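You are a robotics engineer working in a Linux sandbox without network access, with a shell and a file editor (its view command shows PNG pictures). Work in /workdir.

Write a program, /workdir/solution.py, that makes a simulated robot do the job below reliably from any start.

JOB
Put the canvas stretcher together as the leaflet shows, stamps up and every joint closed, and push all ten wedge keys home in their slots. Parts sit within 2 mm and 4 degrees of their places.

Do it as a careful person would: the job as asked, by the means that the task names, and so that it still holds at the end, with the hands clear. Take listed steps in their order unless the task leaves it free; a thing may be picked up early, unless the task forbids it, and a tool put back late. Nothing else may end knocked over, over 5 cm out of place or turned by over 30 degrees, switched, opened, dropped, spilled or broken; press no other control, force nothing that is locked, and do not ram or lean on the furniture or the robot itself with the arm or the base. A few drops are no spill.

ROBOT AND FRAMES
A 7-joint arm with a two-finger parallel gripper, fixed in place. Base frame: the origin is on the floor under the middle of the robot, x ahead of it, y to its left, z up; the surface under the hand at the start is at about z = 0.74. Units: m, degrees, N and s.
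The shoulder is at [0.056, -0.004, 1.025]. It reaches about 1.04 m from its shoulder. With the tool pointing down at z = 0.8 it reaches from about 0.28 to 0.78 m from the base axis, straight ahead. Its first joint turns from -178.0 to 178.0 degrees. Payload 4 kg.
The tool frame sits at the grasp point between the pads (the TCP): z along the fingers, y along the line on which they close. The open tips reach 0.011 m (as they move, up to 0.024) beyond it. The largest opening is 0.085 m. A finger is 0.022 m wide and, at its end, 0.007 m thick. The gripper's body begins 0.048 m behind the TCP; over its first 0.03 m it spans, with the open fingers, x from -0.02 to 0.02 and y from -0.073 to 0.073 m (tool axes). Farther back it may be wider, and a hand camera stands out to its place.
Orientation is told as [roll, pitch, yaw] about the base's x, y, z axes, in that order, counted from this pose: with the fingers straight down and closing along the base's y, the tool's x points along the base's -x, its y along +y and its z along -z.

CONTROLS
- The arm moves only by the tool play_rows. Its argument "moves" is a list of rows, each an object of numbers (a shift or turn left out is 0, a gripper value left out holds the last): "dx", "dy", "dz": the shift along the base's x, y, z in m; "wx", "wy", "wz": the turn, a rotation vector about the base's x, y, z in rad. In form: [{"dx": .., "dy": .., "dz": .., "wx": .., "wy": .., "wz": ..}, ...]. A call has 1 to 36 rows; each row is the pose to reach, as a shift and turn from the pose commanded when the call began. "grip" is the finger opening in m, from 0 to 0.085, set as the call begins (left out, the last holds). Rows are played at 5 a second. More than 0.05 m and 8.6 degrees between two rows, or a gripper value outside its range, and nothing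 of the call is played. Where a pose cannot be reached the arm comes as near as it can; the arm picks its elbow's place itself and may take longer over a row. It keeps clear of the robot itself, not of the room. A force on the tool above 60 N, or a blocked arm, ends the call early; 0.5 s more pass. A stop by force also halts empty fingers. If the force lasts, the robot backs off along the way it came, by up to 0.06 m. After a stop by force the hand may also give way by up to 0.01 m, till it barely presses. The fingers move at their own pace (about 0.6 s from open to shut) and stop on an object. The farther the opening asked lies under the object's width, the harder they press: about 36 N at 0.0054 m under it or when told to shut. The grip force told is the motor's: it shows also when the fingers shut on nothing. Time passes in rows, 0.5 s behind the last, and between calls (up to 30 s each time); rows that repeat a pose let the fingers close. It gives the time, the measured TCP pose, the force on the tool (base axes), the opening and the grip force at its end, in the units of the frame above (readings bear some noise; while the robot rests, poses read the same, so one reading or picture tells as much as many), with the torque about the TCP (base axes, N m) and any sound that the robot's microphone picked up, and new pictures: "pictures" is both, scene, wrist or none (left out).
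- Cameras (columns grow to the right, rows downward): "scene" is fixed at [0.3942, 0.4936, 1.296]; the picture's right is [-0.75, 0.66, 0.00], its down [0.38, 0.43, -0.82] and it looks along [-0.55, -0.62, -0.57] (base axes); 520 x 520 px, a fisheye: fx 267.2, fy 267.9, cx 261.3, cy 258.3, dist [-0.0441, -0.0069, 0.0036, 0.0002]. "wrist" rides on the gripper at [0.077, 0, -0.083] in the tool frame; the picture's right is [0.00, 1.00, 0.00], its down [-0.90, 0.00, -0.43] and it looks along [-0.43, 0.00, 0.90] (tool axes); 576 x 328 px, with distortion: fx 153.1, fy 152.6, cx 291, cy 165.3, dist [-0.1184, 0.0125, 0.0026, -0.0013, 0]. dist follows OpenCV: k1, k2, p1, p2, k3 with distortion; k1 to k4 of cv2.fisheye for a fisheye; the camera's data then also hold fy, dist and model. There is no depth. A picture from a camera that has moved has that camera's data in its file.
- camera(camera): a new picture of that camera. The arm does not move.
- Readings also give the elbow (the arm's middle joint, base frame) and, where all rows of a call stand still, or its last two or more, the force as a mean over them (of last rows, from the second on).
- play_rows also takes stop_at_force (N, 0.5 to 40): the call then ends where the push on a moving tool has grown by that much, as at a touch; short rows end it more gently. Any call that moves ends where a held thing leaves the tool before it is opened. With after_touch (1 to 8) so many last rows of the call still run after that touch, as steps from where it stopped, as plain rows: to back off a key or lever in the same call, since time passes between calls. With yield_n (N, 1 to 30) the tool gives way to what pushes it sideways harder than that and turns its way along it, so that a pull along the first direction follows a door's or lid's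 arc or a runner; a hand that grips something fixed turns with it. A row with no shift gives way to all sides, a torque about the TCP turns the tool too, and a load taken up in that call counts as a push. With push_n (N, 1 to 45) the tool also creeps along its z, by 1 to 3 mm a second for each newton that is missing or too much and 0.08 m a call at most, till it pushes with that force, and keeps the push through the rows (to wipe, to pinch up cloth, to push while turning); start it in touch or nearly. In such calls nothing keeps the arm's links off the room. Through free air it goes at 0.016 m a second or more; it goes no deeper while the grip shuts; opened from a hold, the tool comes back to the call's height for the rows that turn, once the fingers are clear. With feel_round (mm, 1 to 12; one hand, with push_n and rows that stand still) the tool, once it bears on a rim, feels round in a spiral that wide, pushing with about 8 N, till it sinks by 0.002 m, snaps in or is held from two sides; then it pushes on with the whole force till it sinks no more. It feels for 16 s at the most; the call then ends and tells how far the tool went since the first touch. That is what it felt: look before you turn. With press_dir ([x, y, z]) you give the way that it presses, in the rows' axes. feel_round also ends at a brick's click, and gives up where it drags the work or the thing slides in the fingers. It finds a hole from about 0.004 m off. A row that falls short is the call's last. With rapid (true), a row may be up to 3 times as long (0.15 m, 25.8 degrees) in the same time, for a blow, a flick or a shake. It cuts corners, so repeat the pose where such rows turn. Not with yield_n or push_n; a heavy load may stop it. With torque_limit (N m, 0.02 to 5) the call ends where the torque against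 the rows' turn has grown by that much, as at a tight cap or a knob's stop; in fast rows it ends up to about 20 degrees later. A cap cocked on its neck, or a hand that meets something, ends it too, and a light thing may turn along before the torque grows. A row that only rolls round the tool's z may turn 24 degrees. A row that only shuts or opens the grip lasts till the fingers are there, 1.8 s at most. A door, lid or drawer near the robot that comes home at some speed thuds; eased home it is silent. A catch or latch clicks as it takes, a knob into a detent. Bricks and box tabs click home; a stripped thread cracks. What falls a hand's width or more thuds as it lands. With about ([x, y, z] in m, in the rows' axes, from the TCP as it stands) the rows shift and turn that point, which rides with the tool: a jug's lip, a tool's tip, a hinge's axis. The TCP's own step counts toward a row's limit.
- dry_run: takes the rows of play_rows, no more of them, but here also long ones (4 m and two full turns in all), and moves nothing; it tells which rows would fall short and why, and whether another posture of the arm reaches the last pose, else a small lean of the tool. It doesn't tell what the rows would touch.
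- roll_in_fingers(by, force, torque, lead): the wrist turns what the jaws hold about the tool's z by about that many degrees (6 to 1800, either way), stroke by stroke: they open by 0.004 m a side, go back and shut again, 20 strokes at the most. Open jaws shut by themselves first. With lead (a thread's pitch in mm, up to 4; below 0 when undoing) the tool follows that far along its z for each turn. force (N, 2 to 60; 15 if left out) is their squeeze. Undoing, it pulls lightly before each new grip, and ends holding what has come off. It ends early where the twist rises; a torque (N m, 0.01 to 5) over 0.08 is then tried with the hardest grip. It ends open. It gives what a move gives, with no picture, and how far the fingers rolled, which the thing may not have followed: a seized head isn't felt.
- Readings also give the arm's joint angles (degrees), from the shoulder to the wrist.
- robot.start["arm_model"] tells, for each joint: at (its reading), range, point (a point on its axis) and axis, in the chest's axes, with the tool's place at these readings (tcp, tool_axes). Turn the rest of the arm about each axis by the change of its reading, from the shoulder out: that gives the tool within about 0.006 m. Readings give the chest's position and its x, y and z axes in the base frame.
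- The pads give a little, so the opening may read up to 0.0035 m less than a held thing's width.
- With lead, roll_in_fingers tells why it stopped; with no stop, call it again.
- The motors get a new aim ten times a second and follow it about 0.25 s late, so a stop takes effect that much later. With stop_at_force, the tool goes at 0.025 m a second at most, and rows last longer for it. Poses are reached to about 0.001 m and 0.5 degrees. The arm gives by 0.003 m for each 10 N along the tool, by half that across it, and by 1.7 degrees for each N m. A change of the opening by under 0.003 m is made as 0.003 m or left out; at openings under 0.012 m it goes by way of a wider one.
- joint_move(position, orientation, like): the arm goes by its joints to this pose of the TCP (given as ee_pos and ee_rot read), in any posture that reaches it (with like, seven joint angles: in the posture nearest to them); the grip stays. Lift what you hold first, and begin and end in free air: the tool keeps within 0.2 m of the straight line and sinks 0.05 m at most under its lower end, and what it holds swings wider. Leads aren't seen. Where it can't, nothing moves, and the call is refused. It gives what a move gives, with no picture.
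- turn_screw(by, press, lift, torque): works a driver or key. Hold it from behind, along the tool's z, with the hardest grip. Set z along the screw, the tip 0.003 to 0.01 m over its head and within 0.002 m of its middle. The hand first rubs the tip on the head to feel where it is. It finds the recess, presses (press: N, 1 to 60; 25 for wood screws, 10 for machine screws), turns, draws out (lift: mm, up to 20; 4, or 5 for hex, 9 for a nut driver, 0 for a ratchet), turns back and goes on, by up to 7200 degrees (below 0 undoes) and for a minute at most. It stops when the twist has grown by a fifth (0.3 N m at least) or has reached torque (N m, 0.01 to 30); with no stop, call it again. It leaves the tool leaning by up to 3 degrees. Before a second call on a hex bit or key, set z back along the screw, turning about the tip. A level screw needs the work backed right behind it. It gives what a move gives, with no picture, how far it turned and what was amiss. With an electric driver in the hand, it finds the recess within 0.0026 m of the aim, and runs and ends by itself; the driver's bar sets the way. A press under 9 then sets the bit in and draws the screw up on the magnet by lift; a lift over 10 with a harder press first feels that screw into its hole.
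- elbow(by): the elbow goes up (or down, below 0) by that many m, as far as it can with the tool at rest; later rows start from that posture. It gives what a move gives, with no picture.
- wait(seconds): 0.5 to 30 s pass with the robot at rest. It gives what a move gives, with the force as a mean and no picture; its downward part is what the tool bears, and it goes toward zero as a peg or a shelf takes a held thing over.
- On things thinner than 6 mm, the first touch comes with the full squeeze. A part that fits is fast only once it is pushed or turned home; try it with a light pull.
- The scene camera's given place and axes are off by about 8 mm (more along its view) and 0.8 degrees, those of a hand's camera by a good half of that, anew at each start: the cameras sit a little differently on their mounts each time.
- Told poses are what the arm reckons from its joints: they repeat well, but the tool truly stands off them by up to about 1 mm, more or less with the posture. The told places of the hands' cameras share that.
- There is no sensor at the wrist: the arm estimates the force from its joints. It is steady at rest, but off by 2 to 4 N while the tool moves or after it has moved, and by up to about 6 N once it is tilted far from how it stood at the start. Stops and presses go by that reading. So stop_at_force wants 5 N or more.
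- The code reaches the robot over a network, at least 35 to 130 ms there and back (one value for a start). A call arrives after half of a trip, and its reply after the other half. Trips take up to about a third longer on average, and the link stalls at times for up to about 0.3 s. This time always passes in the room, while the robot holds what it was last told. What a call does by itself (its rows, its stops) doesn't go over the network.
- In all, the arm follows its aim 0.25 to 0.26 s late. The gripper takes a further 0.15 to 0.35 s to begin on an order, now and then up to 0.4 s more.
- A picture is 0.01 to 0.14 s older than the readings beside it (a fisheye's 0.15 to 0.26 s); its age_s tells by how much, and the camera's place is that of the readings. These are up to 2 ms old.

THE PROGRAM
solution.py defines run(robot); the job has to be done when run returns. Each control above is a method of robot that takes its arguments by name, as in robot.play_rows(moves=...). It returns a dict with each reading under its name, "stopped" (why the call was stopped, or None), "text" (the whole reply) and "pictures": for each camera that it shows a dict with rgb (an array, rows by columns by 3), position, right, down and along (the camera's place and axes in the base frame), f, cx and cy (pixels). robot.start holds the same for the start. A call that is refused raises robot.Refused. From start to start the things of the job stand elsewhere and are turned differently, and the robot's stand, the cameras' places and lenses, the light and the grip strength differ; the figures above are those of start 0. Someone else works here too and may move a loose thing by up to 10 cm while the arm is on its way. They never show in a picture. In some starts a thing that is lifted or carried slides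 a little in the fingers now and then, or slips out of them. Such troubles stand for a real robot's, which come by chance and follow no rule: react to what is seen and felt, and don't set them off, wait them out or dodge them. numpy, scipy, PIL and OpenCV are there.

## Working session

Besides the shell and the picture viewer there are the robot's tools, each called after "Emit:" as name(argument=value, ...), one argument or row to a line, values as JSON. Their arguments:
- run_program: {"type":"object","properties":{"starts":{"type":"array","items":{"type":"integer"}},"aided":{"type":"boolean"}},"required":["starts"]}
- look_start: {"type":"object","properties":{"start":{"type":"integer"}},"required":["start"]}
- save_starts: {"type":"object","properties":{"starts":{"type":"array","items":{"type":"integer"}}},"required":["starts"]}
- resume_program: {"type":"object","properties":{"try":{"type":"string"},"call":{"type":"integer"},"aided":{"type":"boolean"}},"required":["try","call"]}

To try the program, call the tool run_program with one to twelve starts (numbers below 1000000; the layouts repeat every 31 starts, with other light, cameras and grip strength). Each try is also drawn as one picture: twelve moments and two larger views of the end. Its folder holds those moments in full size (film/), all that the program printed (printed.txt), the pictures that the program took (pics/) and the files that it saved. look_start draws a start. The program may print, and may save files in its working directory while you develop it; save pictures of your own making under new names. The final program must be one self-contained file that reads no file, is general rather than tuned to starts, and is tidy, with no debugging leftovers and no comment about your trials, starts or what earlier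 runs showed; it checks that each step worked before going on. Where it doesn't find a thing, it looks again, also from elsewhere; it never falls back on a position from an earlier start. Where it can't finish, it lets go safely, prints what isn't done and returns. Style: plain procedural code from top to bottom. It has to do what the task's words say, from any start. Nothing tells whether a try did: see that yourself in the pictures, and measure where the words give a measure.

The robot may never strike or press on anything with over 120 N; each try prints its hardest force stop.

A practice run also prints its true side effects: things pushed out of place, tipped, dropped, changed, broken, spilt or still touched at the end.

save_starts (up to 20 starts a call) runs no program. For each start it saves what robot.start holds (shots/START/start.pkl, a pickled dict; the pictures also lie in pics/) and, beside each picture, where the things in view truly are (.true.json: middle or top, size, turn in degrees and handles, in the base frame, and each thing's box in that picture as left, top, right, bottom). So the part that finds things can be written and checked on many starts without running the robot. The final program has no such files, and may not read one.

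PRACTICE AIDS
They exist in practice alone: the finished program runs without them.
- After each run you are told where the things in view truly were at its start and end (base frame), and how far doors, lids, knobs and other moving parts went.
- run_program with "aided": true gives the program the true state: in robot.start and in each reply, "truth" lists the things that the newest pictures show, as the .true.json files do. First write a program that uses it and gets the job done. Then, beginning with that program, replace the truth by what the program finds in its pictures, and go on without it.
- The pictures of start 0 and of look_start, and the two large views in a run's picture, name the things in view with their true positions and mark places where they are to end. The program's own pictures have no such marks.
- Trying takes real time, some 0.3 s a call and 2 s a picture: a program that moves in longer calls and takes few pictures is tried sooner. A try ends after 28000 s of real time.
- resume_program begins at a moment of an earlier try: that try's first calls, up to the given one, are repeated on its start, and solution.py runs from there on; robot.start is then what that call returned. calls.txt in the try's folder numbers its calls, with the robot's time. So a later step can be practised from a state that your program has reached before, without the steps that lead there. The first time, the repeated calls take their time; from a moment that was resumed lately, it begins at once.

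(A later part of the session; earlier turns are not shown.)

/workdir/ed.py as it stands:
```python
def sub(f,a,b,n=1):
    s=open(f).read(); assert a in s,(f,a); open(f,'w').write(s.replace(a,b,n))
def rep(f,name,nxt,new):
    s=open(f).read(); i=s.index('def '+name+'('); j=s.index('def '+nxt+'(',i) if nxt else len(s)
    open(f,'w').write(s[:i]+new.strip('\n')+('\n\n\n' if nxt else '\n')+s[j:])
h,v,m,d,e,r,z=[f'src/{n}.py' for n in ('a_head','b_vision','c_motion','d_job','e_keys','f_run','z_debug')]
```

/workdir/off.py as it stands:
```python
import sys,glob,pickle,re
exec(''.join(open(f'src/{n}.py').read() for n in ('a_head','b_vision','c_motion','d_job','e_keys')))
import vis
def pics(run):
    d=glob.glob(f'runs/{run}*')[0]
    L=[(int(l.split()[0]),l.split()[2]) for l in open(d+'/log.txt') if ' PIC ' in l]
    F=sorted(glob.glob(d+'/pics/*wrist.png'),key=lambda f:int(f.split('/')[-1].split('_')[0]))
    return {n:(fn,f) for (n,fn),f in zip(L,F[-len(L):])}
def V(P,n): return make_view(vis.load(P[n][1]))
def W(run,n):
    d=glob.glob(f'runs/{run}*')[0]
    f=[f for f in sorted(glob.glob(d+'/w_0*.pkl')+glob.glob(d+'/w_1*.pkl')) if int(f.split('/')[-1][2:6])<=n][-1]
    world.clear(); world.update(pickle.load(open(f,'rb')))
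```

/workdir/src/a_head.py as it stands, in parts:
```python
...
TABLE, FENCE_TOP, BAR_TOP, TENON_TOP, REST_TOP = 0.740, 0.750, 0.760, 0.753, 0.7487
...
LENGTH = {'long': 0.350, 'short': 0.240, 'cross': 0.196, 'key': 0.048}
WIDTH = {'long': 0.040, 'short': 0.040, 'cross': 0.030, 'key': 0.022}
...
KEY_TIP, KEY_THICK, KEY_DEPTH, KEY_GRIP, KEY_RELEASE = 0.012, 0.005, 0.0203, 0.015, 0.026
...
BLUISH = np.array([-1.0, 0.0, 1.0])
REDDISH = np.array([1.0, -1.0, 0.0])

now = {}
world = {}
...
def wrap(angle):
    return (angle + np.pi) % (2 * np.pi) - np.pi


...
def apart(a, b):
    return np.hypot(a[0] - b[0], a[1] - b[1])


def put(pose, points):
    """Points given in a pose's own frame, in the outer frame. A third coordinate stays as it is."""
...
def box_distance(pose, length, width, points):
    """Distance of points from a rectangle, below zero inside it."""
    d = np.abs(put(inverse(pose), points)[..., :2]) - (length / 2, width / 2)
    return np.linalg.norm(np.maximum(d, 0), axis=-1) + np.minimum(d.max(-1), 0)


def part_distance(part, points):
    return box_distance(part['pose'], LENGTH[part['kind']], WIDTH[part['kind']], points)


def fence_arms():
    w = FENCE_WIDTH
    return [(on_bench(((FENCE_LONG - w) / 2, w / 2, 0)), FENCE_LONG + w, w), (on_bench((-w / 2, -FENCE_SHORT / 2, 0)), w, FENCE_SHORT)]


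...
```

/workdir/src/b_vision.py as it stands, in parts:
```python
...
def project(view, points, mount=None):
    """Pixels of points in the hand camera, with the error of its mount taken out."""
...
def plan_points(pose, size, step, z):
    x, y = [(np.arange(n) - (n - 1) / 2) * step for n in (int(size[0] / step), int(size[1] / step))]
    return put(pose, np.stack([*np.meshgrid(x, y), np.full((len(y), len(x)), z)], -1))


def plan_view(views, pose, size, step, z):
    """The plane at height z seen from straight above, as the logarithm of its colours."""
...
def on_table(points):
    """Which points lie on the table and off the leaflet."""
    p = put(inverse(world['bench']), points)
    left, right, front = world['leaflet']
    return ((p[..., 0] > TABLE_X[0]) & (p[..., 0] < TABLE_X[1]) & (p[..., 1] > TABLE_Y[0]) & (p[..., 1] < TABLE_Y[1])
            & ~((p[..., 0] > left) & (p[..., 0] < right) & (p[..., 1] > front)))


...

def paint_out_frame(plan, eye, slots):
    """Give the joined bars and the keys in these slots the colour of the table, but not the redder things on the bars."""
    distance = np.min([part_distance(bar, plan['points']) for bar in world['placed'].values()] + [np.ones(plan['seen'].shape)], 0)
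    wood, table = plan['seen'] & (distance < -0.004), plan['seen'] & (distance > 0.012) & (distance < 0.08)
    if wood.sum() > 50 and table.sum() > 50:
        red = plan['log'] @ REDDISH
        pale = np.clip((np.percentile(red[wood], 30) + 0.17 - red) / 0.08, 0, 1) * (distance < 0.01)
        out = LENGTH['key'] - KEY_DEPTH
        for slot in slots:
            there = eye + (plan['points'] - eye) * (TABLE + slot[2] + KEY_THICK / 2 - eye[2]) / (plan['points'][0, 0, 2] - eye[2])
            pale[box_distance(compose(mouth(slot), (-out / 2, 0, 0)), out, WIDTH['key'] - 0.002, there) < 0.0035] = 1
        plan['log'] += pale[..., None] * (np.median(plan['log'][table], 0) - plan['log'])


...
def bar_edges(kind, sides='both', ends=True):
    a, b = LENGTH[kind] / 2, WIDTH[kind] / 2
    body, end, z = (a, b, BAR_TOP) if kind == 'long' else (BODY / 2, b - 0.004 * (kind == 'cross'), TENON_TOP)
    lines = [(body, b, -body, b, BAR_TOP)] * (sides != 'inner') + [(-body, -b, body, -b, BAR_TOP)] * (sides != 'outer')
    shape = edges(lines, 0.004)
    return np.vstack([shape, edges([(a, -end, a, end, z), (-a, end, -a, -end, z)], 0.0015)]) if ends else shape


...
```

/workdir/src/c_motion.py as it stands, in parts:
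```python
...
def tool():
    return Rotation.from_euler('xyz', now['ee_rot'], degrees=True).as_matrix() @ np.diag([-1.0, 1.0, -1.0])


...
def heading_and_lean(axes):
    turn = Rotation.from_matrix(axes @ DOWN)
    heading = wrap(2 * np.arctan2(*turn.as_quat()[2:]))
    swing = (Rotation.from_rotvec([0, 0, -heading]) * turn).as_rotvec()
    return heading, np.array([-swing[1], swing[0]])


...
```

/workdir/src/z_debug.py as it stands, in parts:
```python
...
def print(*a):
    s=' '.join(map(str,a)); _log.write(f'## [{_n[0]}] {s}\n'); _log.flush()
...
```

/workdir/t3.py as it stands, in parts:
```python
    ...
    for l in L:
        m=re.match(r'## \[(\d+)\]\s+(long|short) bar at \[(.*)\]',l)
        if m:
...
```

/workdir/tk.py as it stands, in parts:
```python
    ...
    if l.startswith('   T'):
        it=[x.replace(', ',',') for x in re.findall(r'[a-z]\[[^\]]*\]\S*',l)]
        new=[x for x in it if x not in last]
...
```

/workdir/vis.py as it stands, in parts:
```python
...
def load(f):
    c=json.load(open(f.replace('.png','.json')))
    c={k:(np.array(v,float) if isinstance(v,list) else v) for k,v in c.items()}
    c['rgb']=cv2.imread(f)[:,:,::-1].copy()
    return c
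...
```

View /workdir/v/w.png

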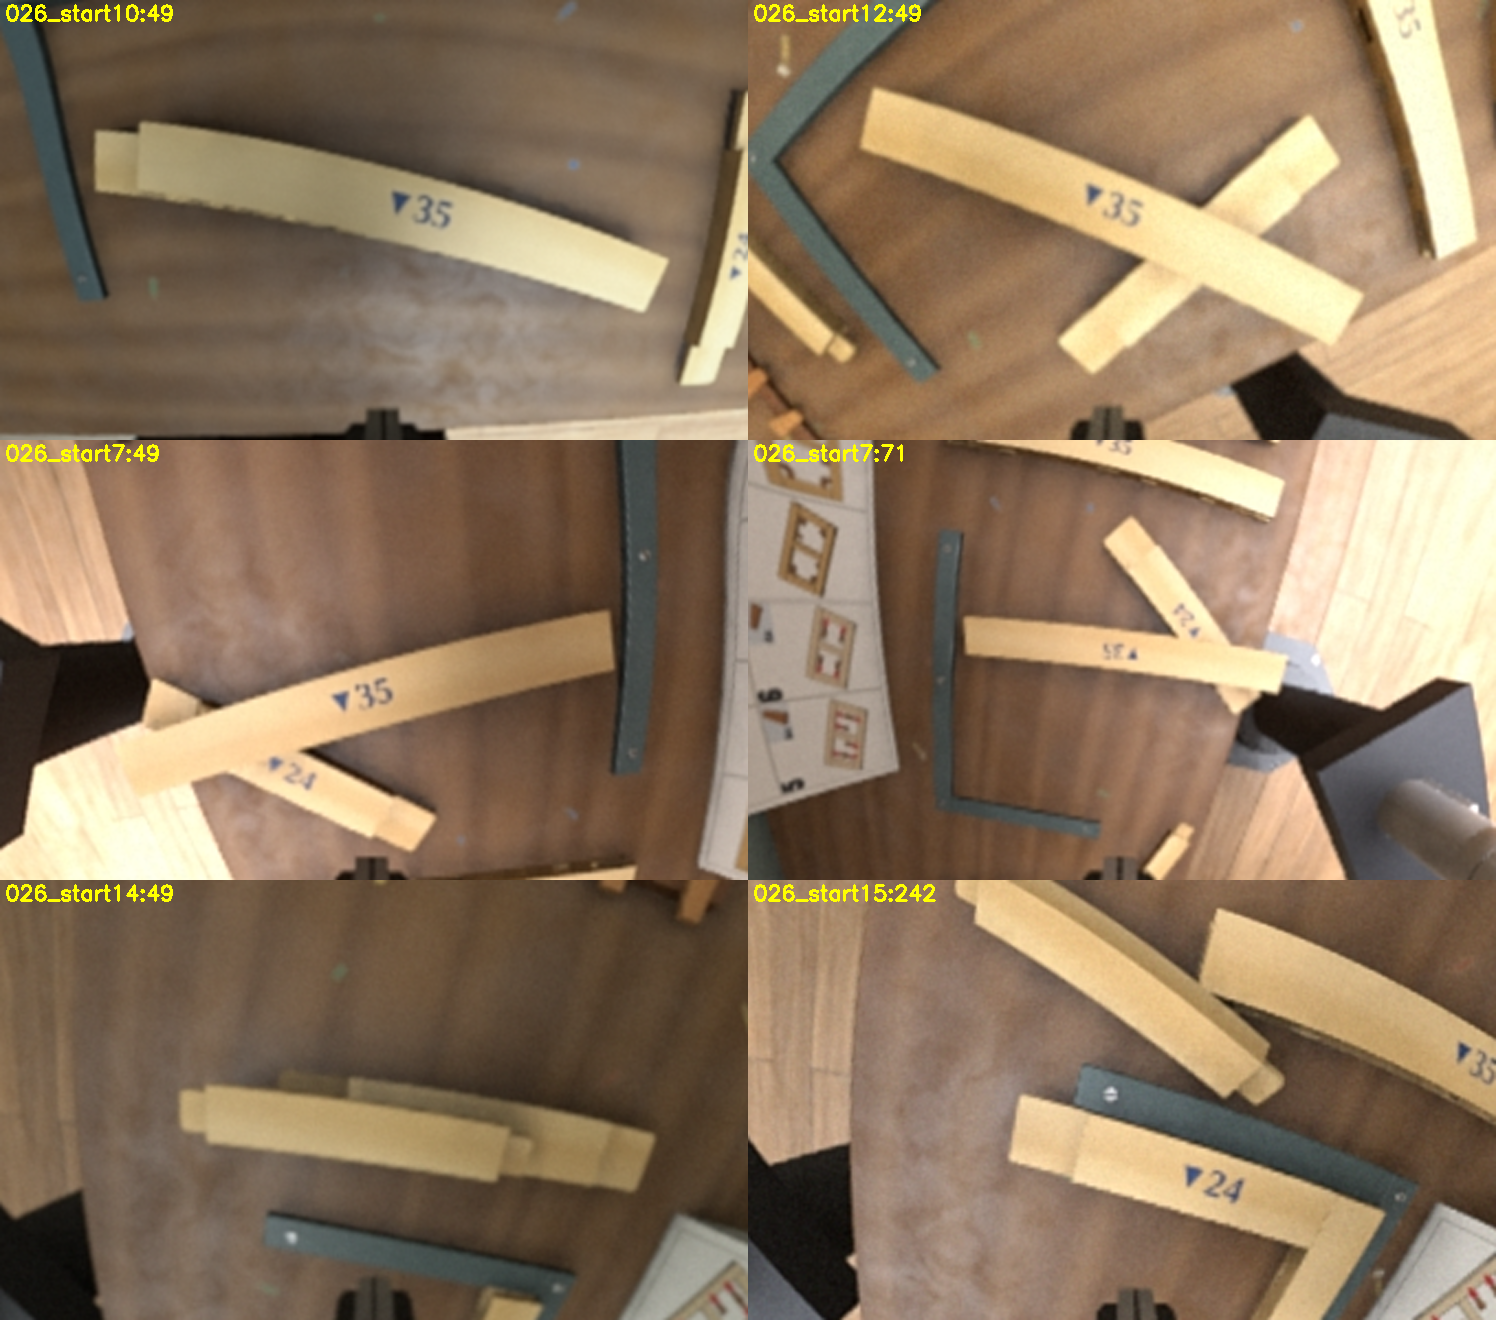

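```bash
cd /workdir && cp -r src src_bak3 && cat > p1.py <<'E'
from ed import *
# vision: wood that no known bar accounts for
sub(v,'''def paint_out_frame(''','''def behind(plan, eye, z):
    """Where the rays from an eye through the points of a plan meet the plane at height z."""
    return eye + (plan['points'] - eye) * (z - eye[2]) / (plan['points'][0, 0, 2] - eye[2])


def cover_stray_wood(view, bar):
    """The pose at which a bar best covers the wood that the other bars don't account for, and by what share it does."""
    step, length, width = 0.003, LENGTH[bar['kind']], WIDTH[bar['kind']]
    plan = plan_view([view], bar['pose'], (length + 0.3, 0.45), step, BAR_TOP + 0.01)
    tops = behind(plan, view['position'], BAR_TOP)
    known = np.min([part_distance(other, tops) for other in other_bars(bar)], 0) < 0.004
    table = plan['seen'] & on_table(behind(plan, view['position'], TABLE))
    if (table & ~known).sum() < 100:
        return bar['pose'], 0.0
    level = plan['log'] @ YELLOWISH
    wood = np.clip((level - np.median(level[table & ~known]) - 0.3) / 0.3, 0, 1)
    gain = (table * (wood * np.where(known, 0.6, 1.5) - 0.5)).astype(np.float32)
    grid = plan_points((0, 0, 0), (2 * (int(length / step / 2) + 4.6) * step,) * 2, step, 0)
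    options = []
    for turn in np.radians(np.arange(-90, 90, 2)):
        kernel = np.clip(0.5 - box_distance((0, 0, turn), length, width, grid) / (2 * step), 0, 1).astype(np.float32)
        share = cv2.filter2D(gain, -1, kernel / kernel.sum(), borderType=cv2.BORDER_CONSTANT)
        score = share - 0.3 * apart(plan['points'].transpose(2, 0, 1), bar['pose']) - 0.03 * abs(turn)
        best = np.unravel_index(score.argmax(), score.shape)
        options.append((score[best], np.array([*plan['points'][best][:2], bar['pose'][2] + turn]), float(share[best])))
    return max(options, key=lambda option: option[0])[1:]


def paint_out_frame(''')
sub(v,'''            there = eye + (plan['points'] - eye) * (TABLE + slot[2] + KEY_THICK / 2 - eye[2]) / (plan['points'][0, 0, 2] - eye[2])
''','''            there = behind(plan, eye, TABLE + slot[2] + KEY_THICK / 2)
''')
sub(h,'''REDDISH = np.array([1.0, -1.0, 0.0])
''','''REDDISH = np.array([1.0, -1.0, 0.0])
YELLOWISH = np.array([0.0, 2.0, -1.0])
''')
sub(h,'''def fence_arms(''','''def other_bars(bar):
    return [other for other in world['bars'] + list(world['placed'].values()) if other is not bar]


def fence_arms(''')
E
python p1.py && cat > t2.py <<'E'
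from off import *
import json,time
ims=[]
for run,n,kind,guess in (('026_start10',49,'long',None),('026_start12',49,'long',None),('026_start7',49,'long',None),('026_start7',71,'long',None),('026_start14',49,'cross',None),('026_start15',242,'cross',None)):
    P=pics(run); W(run,n); view=V(P,n)
    L=[l for l in open(f'runs/{run}/log.txt')]
    i=[k for k,l in enumerate(L) if 'BARDROP' in l and int(re.search(r'\[(\d+)\]',l)[1])<n][-1]
    l=L[i+1]; pos=eval(re.findall(r'\[[^\]]*\]',l)[1]); rot=eval(re.findall(r'\[[^\]]*\]',l)[2])
    j=[k for k,l in enumerate(L) if l.startswith(f'{n} PIC')][0]
    T=[(m[0],eval(m[1]),m[2],m[3]) for m in re.findall(r'(\w)(\[[^\]]*\])(-?\d+)/(\d+)',L[j+1]) if m[0]!='w']
    top=max(T,key=lambda t:t[1][2])
    same=[b for b in world['bars'] if b['kind']==kind]
    bar=max(same,key=lambda b:min([apart(b['pose'],t[1]) for t in T if t is not top and t[0]==kind[0]]+[9])) if len(same)>1 else same[0]
    now['ee_rot']=rot
    bar['pose']=np.array([pos[0],pos[1],heading_and_lean(tool())[0]])
    t=time.time(); pose,share=cover_stray_wood(view,bar)
    print(run,n,top,np.round(pose[:2],3),round(np.degrees(wrap(pose[2]))),round(share,2),round(time.time()-t,2))
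    im=np.ascontiguousarray(view['rgb'][...,::-1].astype(np.uint8)); im=cv2.resize(im,None,fx=2.2,fy=2.2,interpolation=cv2.INTER_CUBIC)
    for b,col,zz in [(dict(bar,pose=pose),(0,0,255),0.77)]+[(o,(0,255,0),0.76) for o in other_bars(bar)]:
        e=bar_edges(b['kind'])[:,:3].copy(); e[:,2]=zz
        for p in project(view,put(b['pose'],e)): cv2.circle(im,tuple(int(c) for c in (p+.5)*2.2),1,col,-1)
    ims.append(im[0:440,264:1012])
cv2.imwrite('v/w.png',np.vstack([np.hstack(ims[i:i+2]) for i in range(0,len(ims),2)]))
E
python t2.py
```

```text
026_start10 49 ('l', [0.376, -0.095, 0.77], '-106', '0') [ 0.374 -0.105] 74 0.14 0.44
026_start12 49 ('l', [0.404, -0.249, 0.766], '172', '6') [ 0.391 -0.247] -7 0.7 0.41
026_start7 49 ('l', [0.301, -0.401, 0.764], '-40', '6') [ 0.296 -0.397] -39 0.52 0.43
026_start7 71 ('l', [0.301, -0.401, 0.764], '-40', '6') [ 0.297 -0.4  ] -39 0.73 0.43
026_start14 49 ('c', [0.516, -0.093, 0.77], '-41', '0') [ 0.512 -0.093] -40 0.29 0.26
026_start15 242 ('c', [0.507, -0.046, 0.758], '-63', '47') [ 0.501 -0.041] -63 0.65 0.25
```

View /workdir/v/w.png

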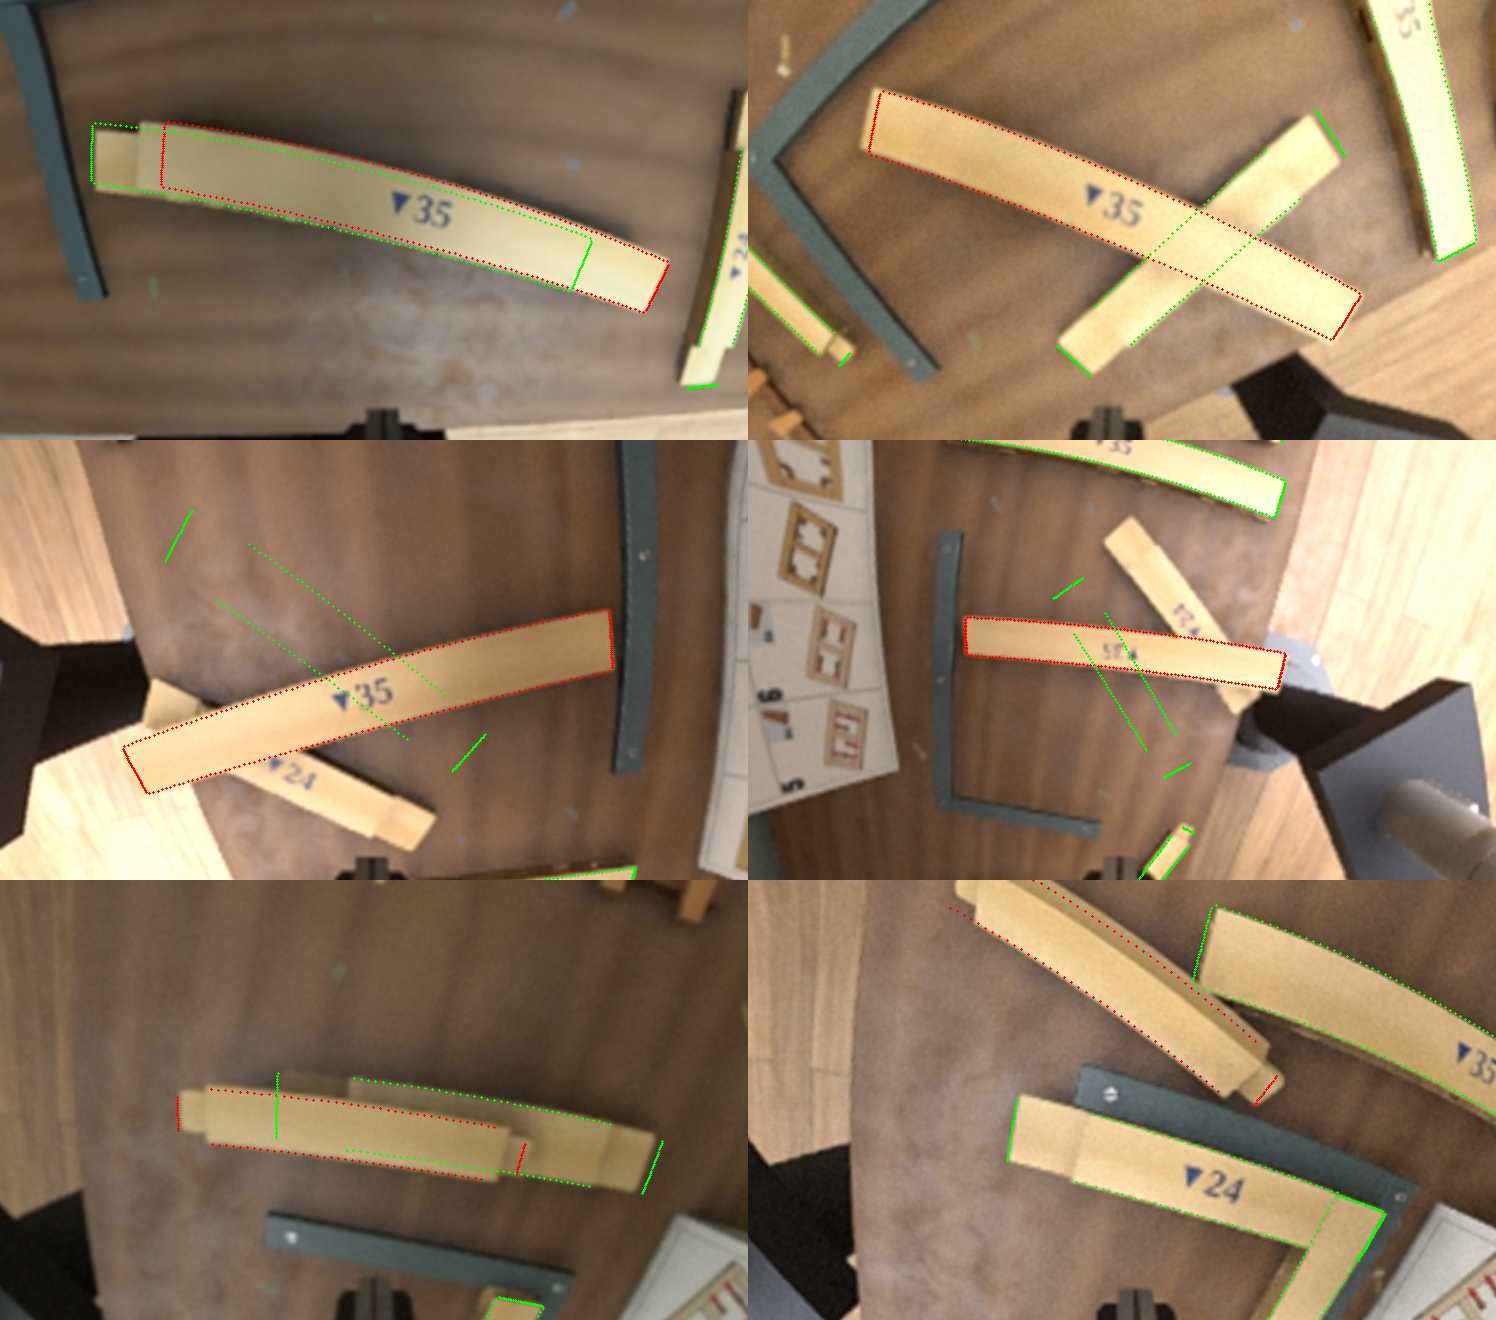

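```bash
cd /workdir && awk '/^(2[0-9]|3[0-9]|4[0-7]) /{print substr($0,1,190); getline; if ($0 ~ /^   T/) {gsub(/w\[[^]]*\]-?[0-9]+\/[0-9]+ ?/,""); print}}' runs/026_start7/log.txt | tail -42; python - <<'E'
import pickle,glob,numpy as np
w=pickle.load(open(sorted(glob.glob('runs/026_start7/w_0*'))[0],'rb'))
for b in w['bars']: print(b['kind'],np.round(b['pose'],3),round(b['score'],2))
E
```

```text
27 55.1 travel<look_at<calibrate d=[-137.7, -105.5, 100.9] [0.217, -0.3829, 0.9377] [0.2, 0.1, 156.0] F[-0.4, 1.2, 0.5] op0.0851 [-78, 21, -14, 101, 6, 57, 37]  
   T s[0.318, -0.363, 0.75]-92/0 s[0.116, -0.595, 0.75]-46/0 c[0.439, -0.12, 0.75]26/0 l[0.197, -0.574, 0.75]132/0 l[0.436, -0.49, 0.75]44/0
28 PIC picture<look_at<calibrate<get_to_know_the_bench<assemble
   T s[0.318, -0.363, 0.75]-92/0 s[0.116, -0.595, 0.75]-46/0 c[0.439, -0.12, 0.75]26/0 l[0.197, -0.574, 0.75]132/0 l[0.436, -0.49, 0.75]44/0
29 57.4 travel<look_at<calibrate d=[14.0, 33.3, -100.7] [0.2319, -0.3497, 0.8372] [-0.2, -0.2, -153.5] F[-0.1, 0.5, 1.3] op0.0851 [-82, 31, -25, 113, 20, 40, 70]  
   T s[0.318, -0.363, 0.75]-92/0 s[0.116, -0.595, 0.75]-46/0 c[0.439, -0.12, 0.75]26/0 l[0.197, -0.574, 0.75]132/0 l[0.436, -0.49, 0.75]44/0
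30 PIC picture<look_at<calibrate<get_to_know_the_bench<assemble
   T s[0.318, -0.363, 0.75]-92/0 s[0.116, -0.595, 0.75]-46/0 c[0.439, -0.12, 0.75]26/0 l[0.197, -0.574, 0.75]132/0 l[0.436, -0.49, 0.75]44/0
31 60.1 travel<look_at<calibrate d=[114.7, -103.9, 59.8] [0.3469, -0.4531, 0.897] [-0.1, 0.4, -103.6] F[-0.2, 0.8, 1.3] op0.0851 [-78, 44, -38, 78, 28, 66, 113]  
   T s[0.318, -0.363, 0.75]-92/0 s[0.116, -0.595, 0.75]-46/0 c[0.439, -0.12, 0.75]26/0 l[0.197, -0.574, 0.75]132/0 l[0.436, -0.49, 0.75]44/0
32 PIC picture<look_at<calibrate<get_to_know_the_bench<assemble
   T s[0.318, -0.363, 0.75]-92/0 s[0.116, -0.595, 0.75]-46/0 c[0.439, -0.12, 0.75]26/0 l[0.197, -0.574, 0.75]132/0 l[0.436, -0.49, 0.75]44/0
33 76.2 travel<look_at<see_fence d=[53.7, 14.4, 20.0] [0.3998, -0.4397, 0.9165] [0.0, -0.2, 140.4] F[0.7, -0.7, 0.3] op0.0851 [-57, 40, -9, 73, 6, 67, 8]  
   T s[0.318, -0.363, 0.75]-92/0 s[0.116, -0.595, 0.75]-46/0 c[0.439, -0.12, 0.75]26/0 l[0.197, -0.574, 0.75]132/0 l[0.436, -0.49, 0.75]44/0
34 PIC picture<look_at<see_fence<get_to_know_the_bench<assemble
   T s[0.318, -0.363, 0.75]-92/0 s[0.116, -0.595, 0.75]-46/0 c[0.439, -0.12, 0.75]26/0 l[0.197, -0.574, 0.75]132/0 l[0.436, -0.49, 0.75]44/0
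35 77.1 travel<look_at<see_bar d=[-24.3, -1.4, 0.5] [0.3757, -0.4404, 0.9173] [0.1, 0.3, 140.1] F[0.8, -0.4, 0.8] op0.0851 [-59, 37, -9, 77, 6, 64, 9]  
   T s[0.318, -0.363, 0.75]-92/0 s[0.116, -0.595, 0.75]-46/0 c[0.439, -0.12, 0.75]26/0 l[0.197, -0.574, 0.75]132/0 l[0.436, -0.49, 0.75]44/0
36 PIC picture<look_at<see_bar<track_bar<bring
   T s[0.318, -0.363, 0.75]-92/0 s[0.116, -0.595, 0.75]-46/0 c[0.439, -0.12, 0.75]26/0 l[0.197, -0.574, 0.75]132/0 l[0.436, -0.49, 0.75]44/0
37 81.3 travel<grasp_bar<carry_bar d=[60.2, -49.8, -112.3] [0.436, -0.4901, 0.8045] [0.1, -0.2, -136.4] F[-1.0, -0.5, -0.3] op0.0511 [-64, 57, -26, 63, 25, 63, 80]  
   T s[0.318, -0.363, 0.75]-92/0 s[0.116, -0.595, 0.75]-46/0 c[0.439, -0.12, 0.75]26/0 l[0.197, -0.574, 0.75]132/0 l[0.436, -0.49, 0.75]44/0
38 PIC picture<still_there<grasp_bar<carry_bar<bring
   T s[0.318, -0.363, 0.75]-92/0 s[0.116, -0.595, 0.75]-46/0 c[0.439, -0.12, 0.75]26/0 l[0.197, -0.574, 0.75]132/0 l[0.436, -0.49, 0.75]44/0
39 82.2 shift<move<grasp_bar d=[-0.1, -0.1, -18.2] [0.4356, -0.4909, 0.7871] [0.2, -0.3, -136.5] F[-0.2, 0.1, -0.2] op0.0511 [-64, 59, -26, 64, 25, 61, 80]  
   T s[0.318, -0.363, 0.75]-92/0 s[0.116, -0.595, 0.75]-46/0 c[0.439, -0.12, 0.75]26/0 l[0.197, -0.574, 0.75]132/0 l[0.436, -0.49, 0.75]44/0
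40 83.3 shift<feel<grasp_bar d=[0.3, 0.7, -13.3] [0.4363, -0.4899, 0.7735] [0.1, -0.3, -136.5] F[0.4, 0.7, 1.4] op0.0511 [-64, 60, -25, 65, 26, 60, 80]  
   T s[0.318, -0.363, 0.75]-92/0 s[0.116, -0.595, 0.75]-46/0 c[0.439, -0.12, 0.75]26/0 l[0.197, -0.574, 0.75]132/0 l[0.436, -0.49, 0.75]44/0
41 85.1 grip<grasp_bar<carry_bar d=[0.0, 0.0, 0.0] [0.4362, -0.49, 0.7735] [0.2, -0.3, -136.5] F[0.4, 0.7, 1.4] op0.04 [-64, 60, -25, 65, 26, 59, 80]  
   T s[0.318, -0.363, 0.75]-92/0 s[0.116, -0.595, 0.75]-46/0 c[0.439, -0.12, 0.75]26/0 l[0.197, -0.574, 0.75]132/0 l[0.437, -0.49, 0.75]44/0
42 86.2 shift<carry_bar<bring d=[0.0, 0.0, 40.0] [0.4367, -0.4897, 0.8135] [0.2, -0.2, -136.5] F[-0.3, 0.1, -1.1] op0.04 [-64, 57, -28, 63, 26, 64, 80]  
   T s[0.318, -0.363, 0.75]-92/0 s[0.116, -0.595, 0.75]-46/0 c[0.439, -0.12, 0.75]26/0 l[0.197, -0.574, 0.75]132/0 l[0.437, -0.49, 0.79]44/0
43 91.2 travel<carry_bar<bring d=[-104.5, 100.2, 0.2] [0.3317, -0.3902, 0.814] [-0.3, 0.1, 134.4] F[0.5, 0.5, -1.7] op0.04 [-58, 38, -4, 98, 4, 42, 6]  
   T s[0.318, -0.363, 0.75]-92/0 s[0.116, -0.595, 0.75]-46/0 c[0.439, -0.12, 0.75]26/0 l[0.197, -0.574, 0.75]132/0 l[0.332, -0.39, 0.791]-46/1
44 92.4 travel<carry_bar<bring d=[-0.3, -0.3, 0.0] [0.3313, -0.3903, 0.814] [-0.4, 0.1, 118.4] F[0.7, 1.2, -0.5] op0.0504 [-55, 38, 0, 98, 0, 42, -5]  
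   T s[0.258, -0.378, 0.75]-82/0 s[0.116, -0.595, 0.75]-46/0 c[0.439, -0.12, 0.75]26/0 l[0.197, -0.574, 0.75]132/0 l[0.313, -0.395, 0.766]-44/7
45 93.8 travel<carry_bar<bring d=[0.0, 0.0, 20.0] [0.3309, -0.3898, 0.8334] [-0.3, 0.1, 118.5] F[0.7, 0.0, -0.7] op0.0504 [-55, 36, 0, 98, 0, 45, -5]  
   T s[0.223, -0.387, 0.75]-83/0 s[0.116, -0.595, 0.75]-46/0 c[0.439, -0.12, 0.75]26/0 l[0.197, -0.574, 0.75]132/0 l[0.301, -0.401, 0.764]-40/6
46 95.8 grip<travel d=[0.0, 0.0, 0.0] [0.3309, -0.3897, 0.8333] [-0.3, 0.1, 118.5] F[0.7, 0.2, -0.5] op0.0 [-55, 36, 0, 98, 0, 45, -5]  
   T s[0.223, -0.387, 0.75]-83/0 s[0.116, -0.595, 0.75]-46/0 c[0.439, -0.12, 0.75]26/0 l[0.197, -0.574, 0.75]132/0 l[0.301, -0.401, 0.764]-40/6
47 96.6 shift<rise<carry_bar d=[0.0, 0.0, 16.7] [0.3313, -0.39, 0.8508] [-0.3, 0.2, 118.5] F[-0.5, 0.2, -0.1] op0.0 [-55, 34, 0, 97, 0, 47, -5]  
   T s[0.223, -0.387, 0.75]-83/0 s[0.116, -0.595, 0.75]-46/0 c[0.439, -0.12, 0.75]26/0 l[0.197, -0.574, 0.75]132/0 l[0.301, -0.401, 0.764]-40/6
long [ 0.195 -0.574  2.304] 0.93
long [ 0.434 -0.491  0.768] 0.92
short [ 0.116 -0.594  2.339] 0.91
short [ 0.317 -0.366  1.536] 0.9
cross [ 0.44  -0.12   0.454] 0.87
```

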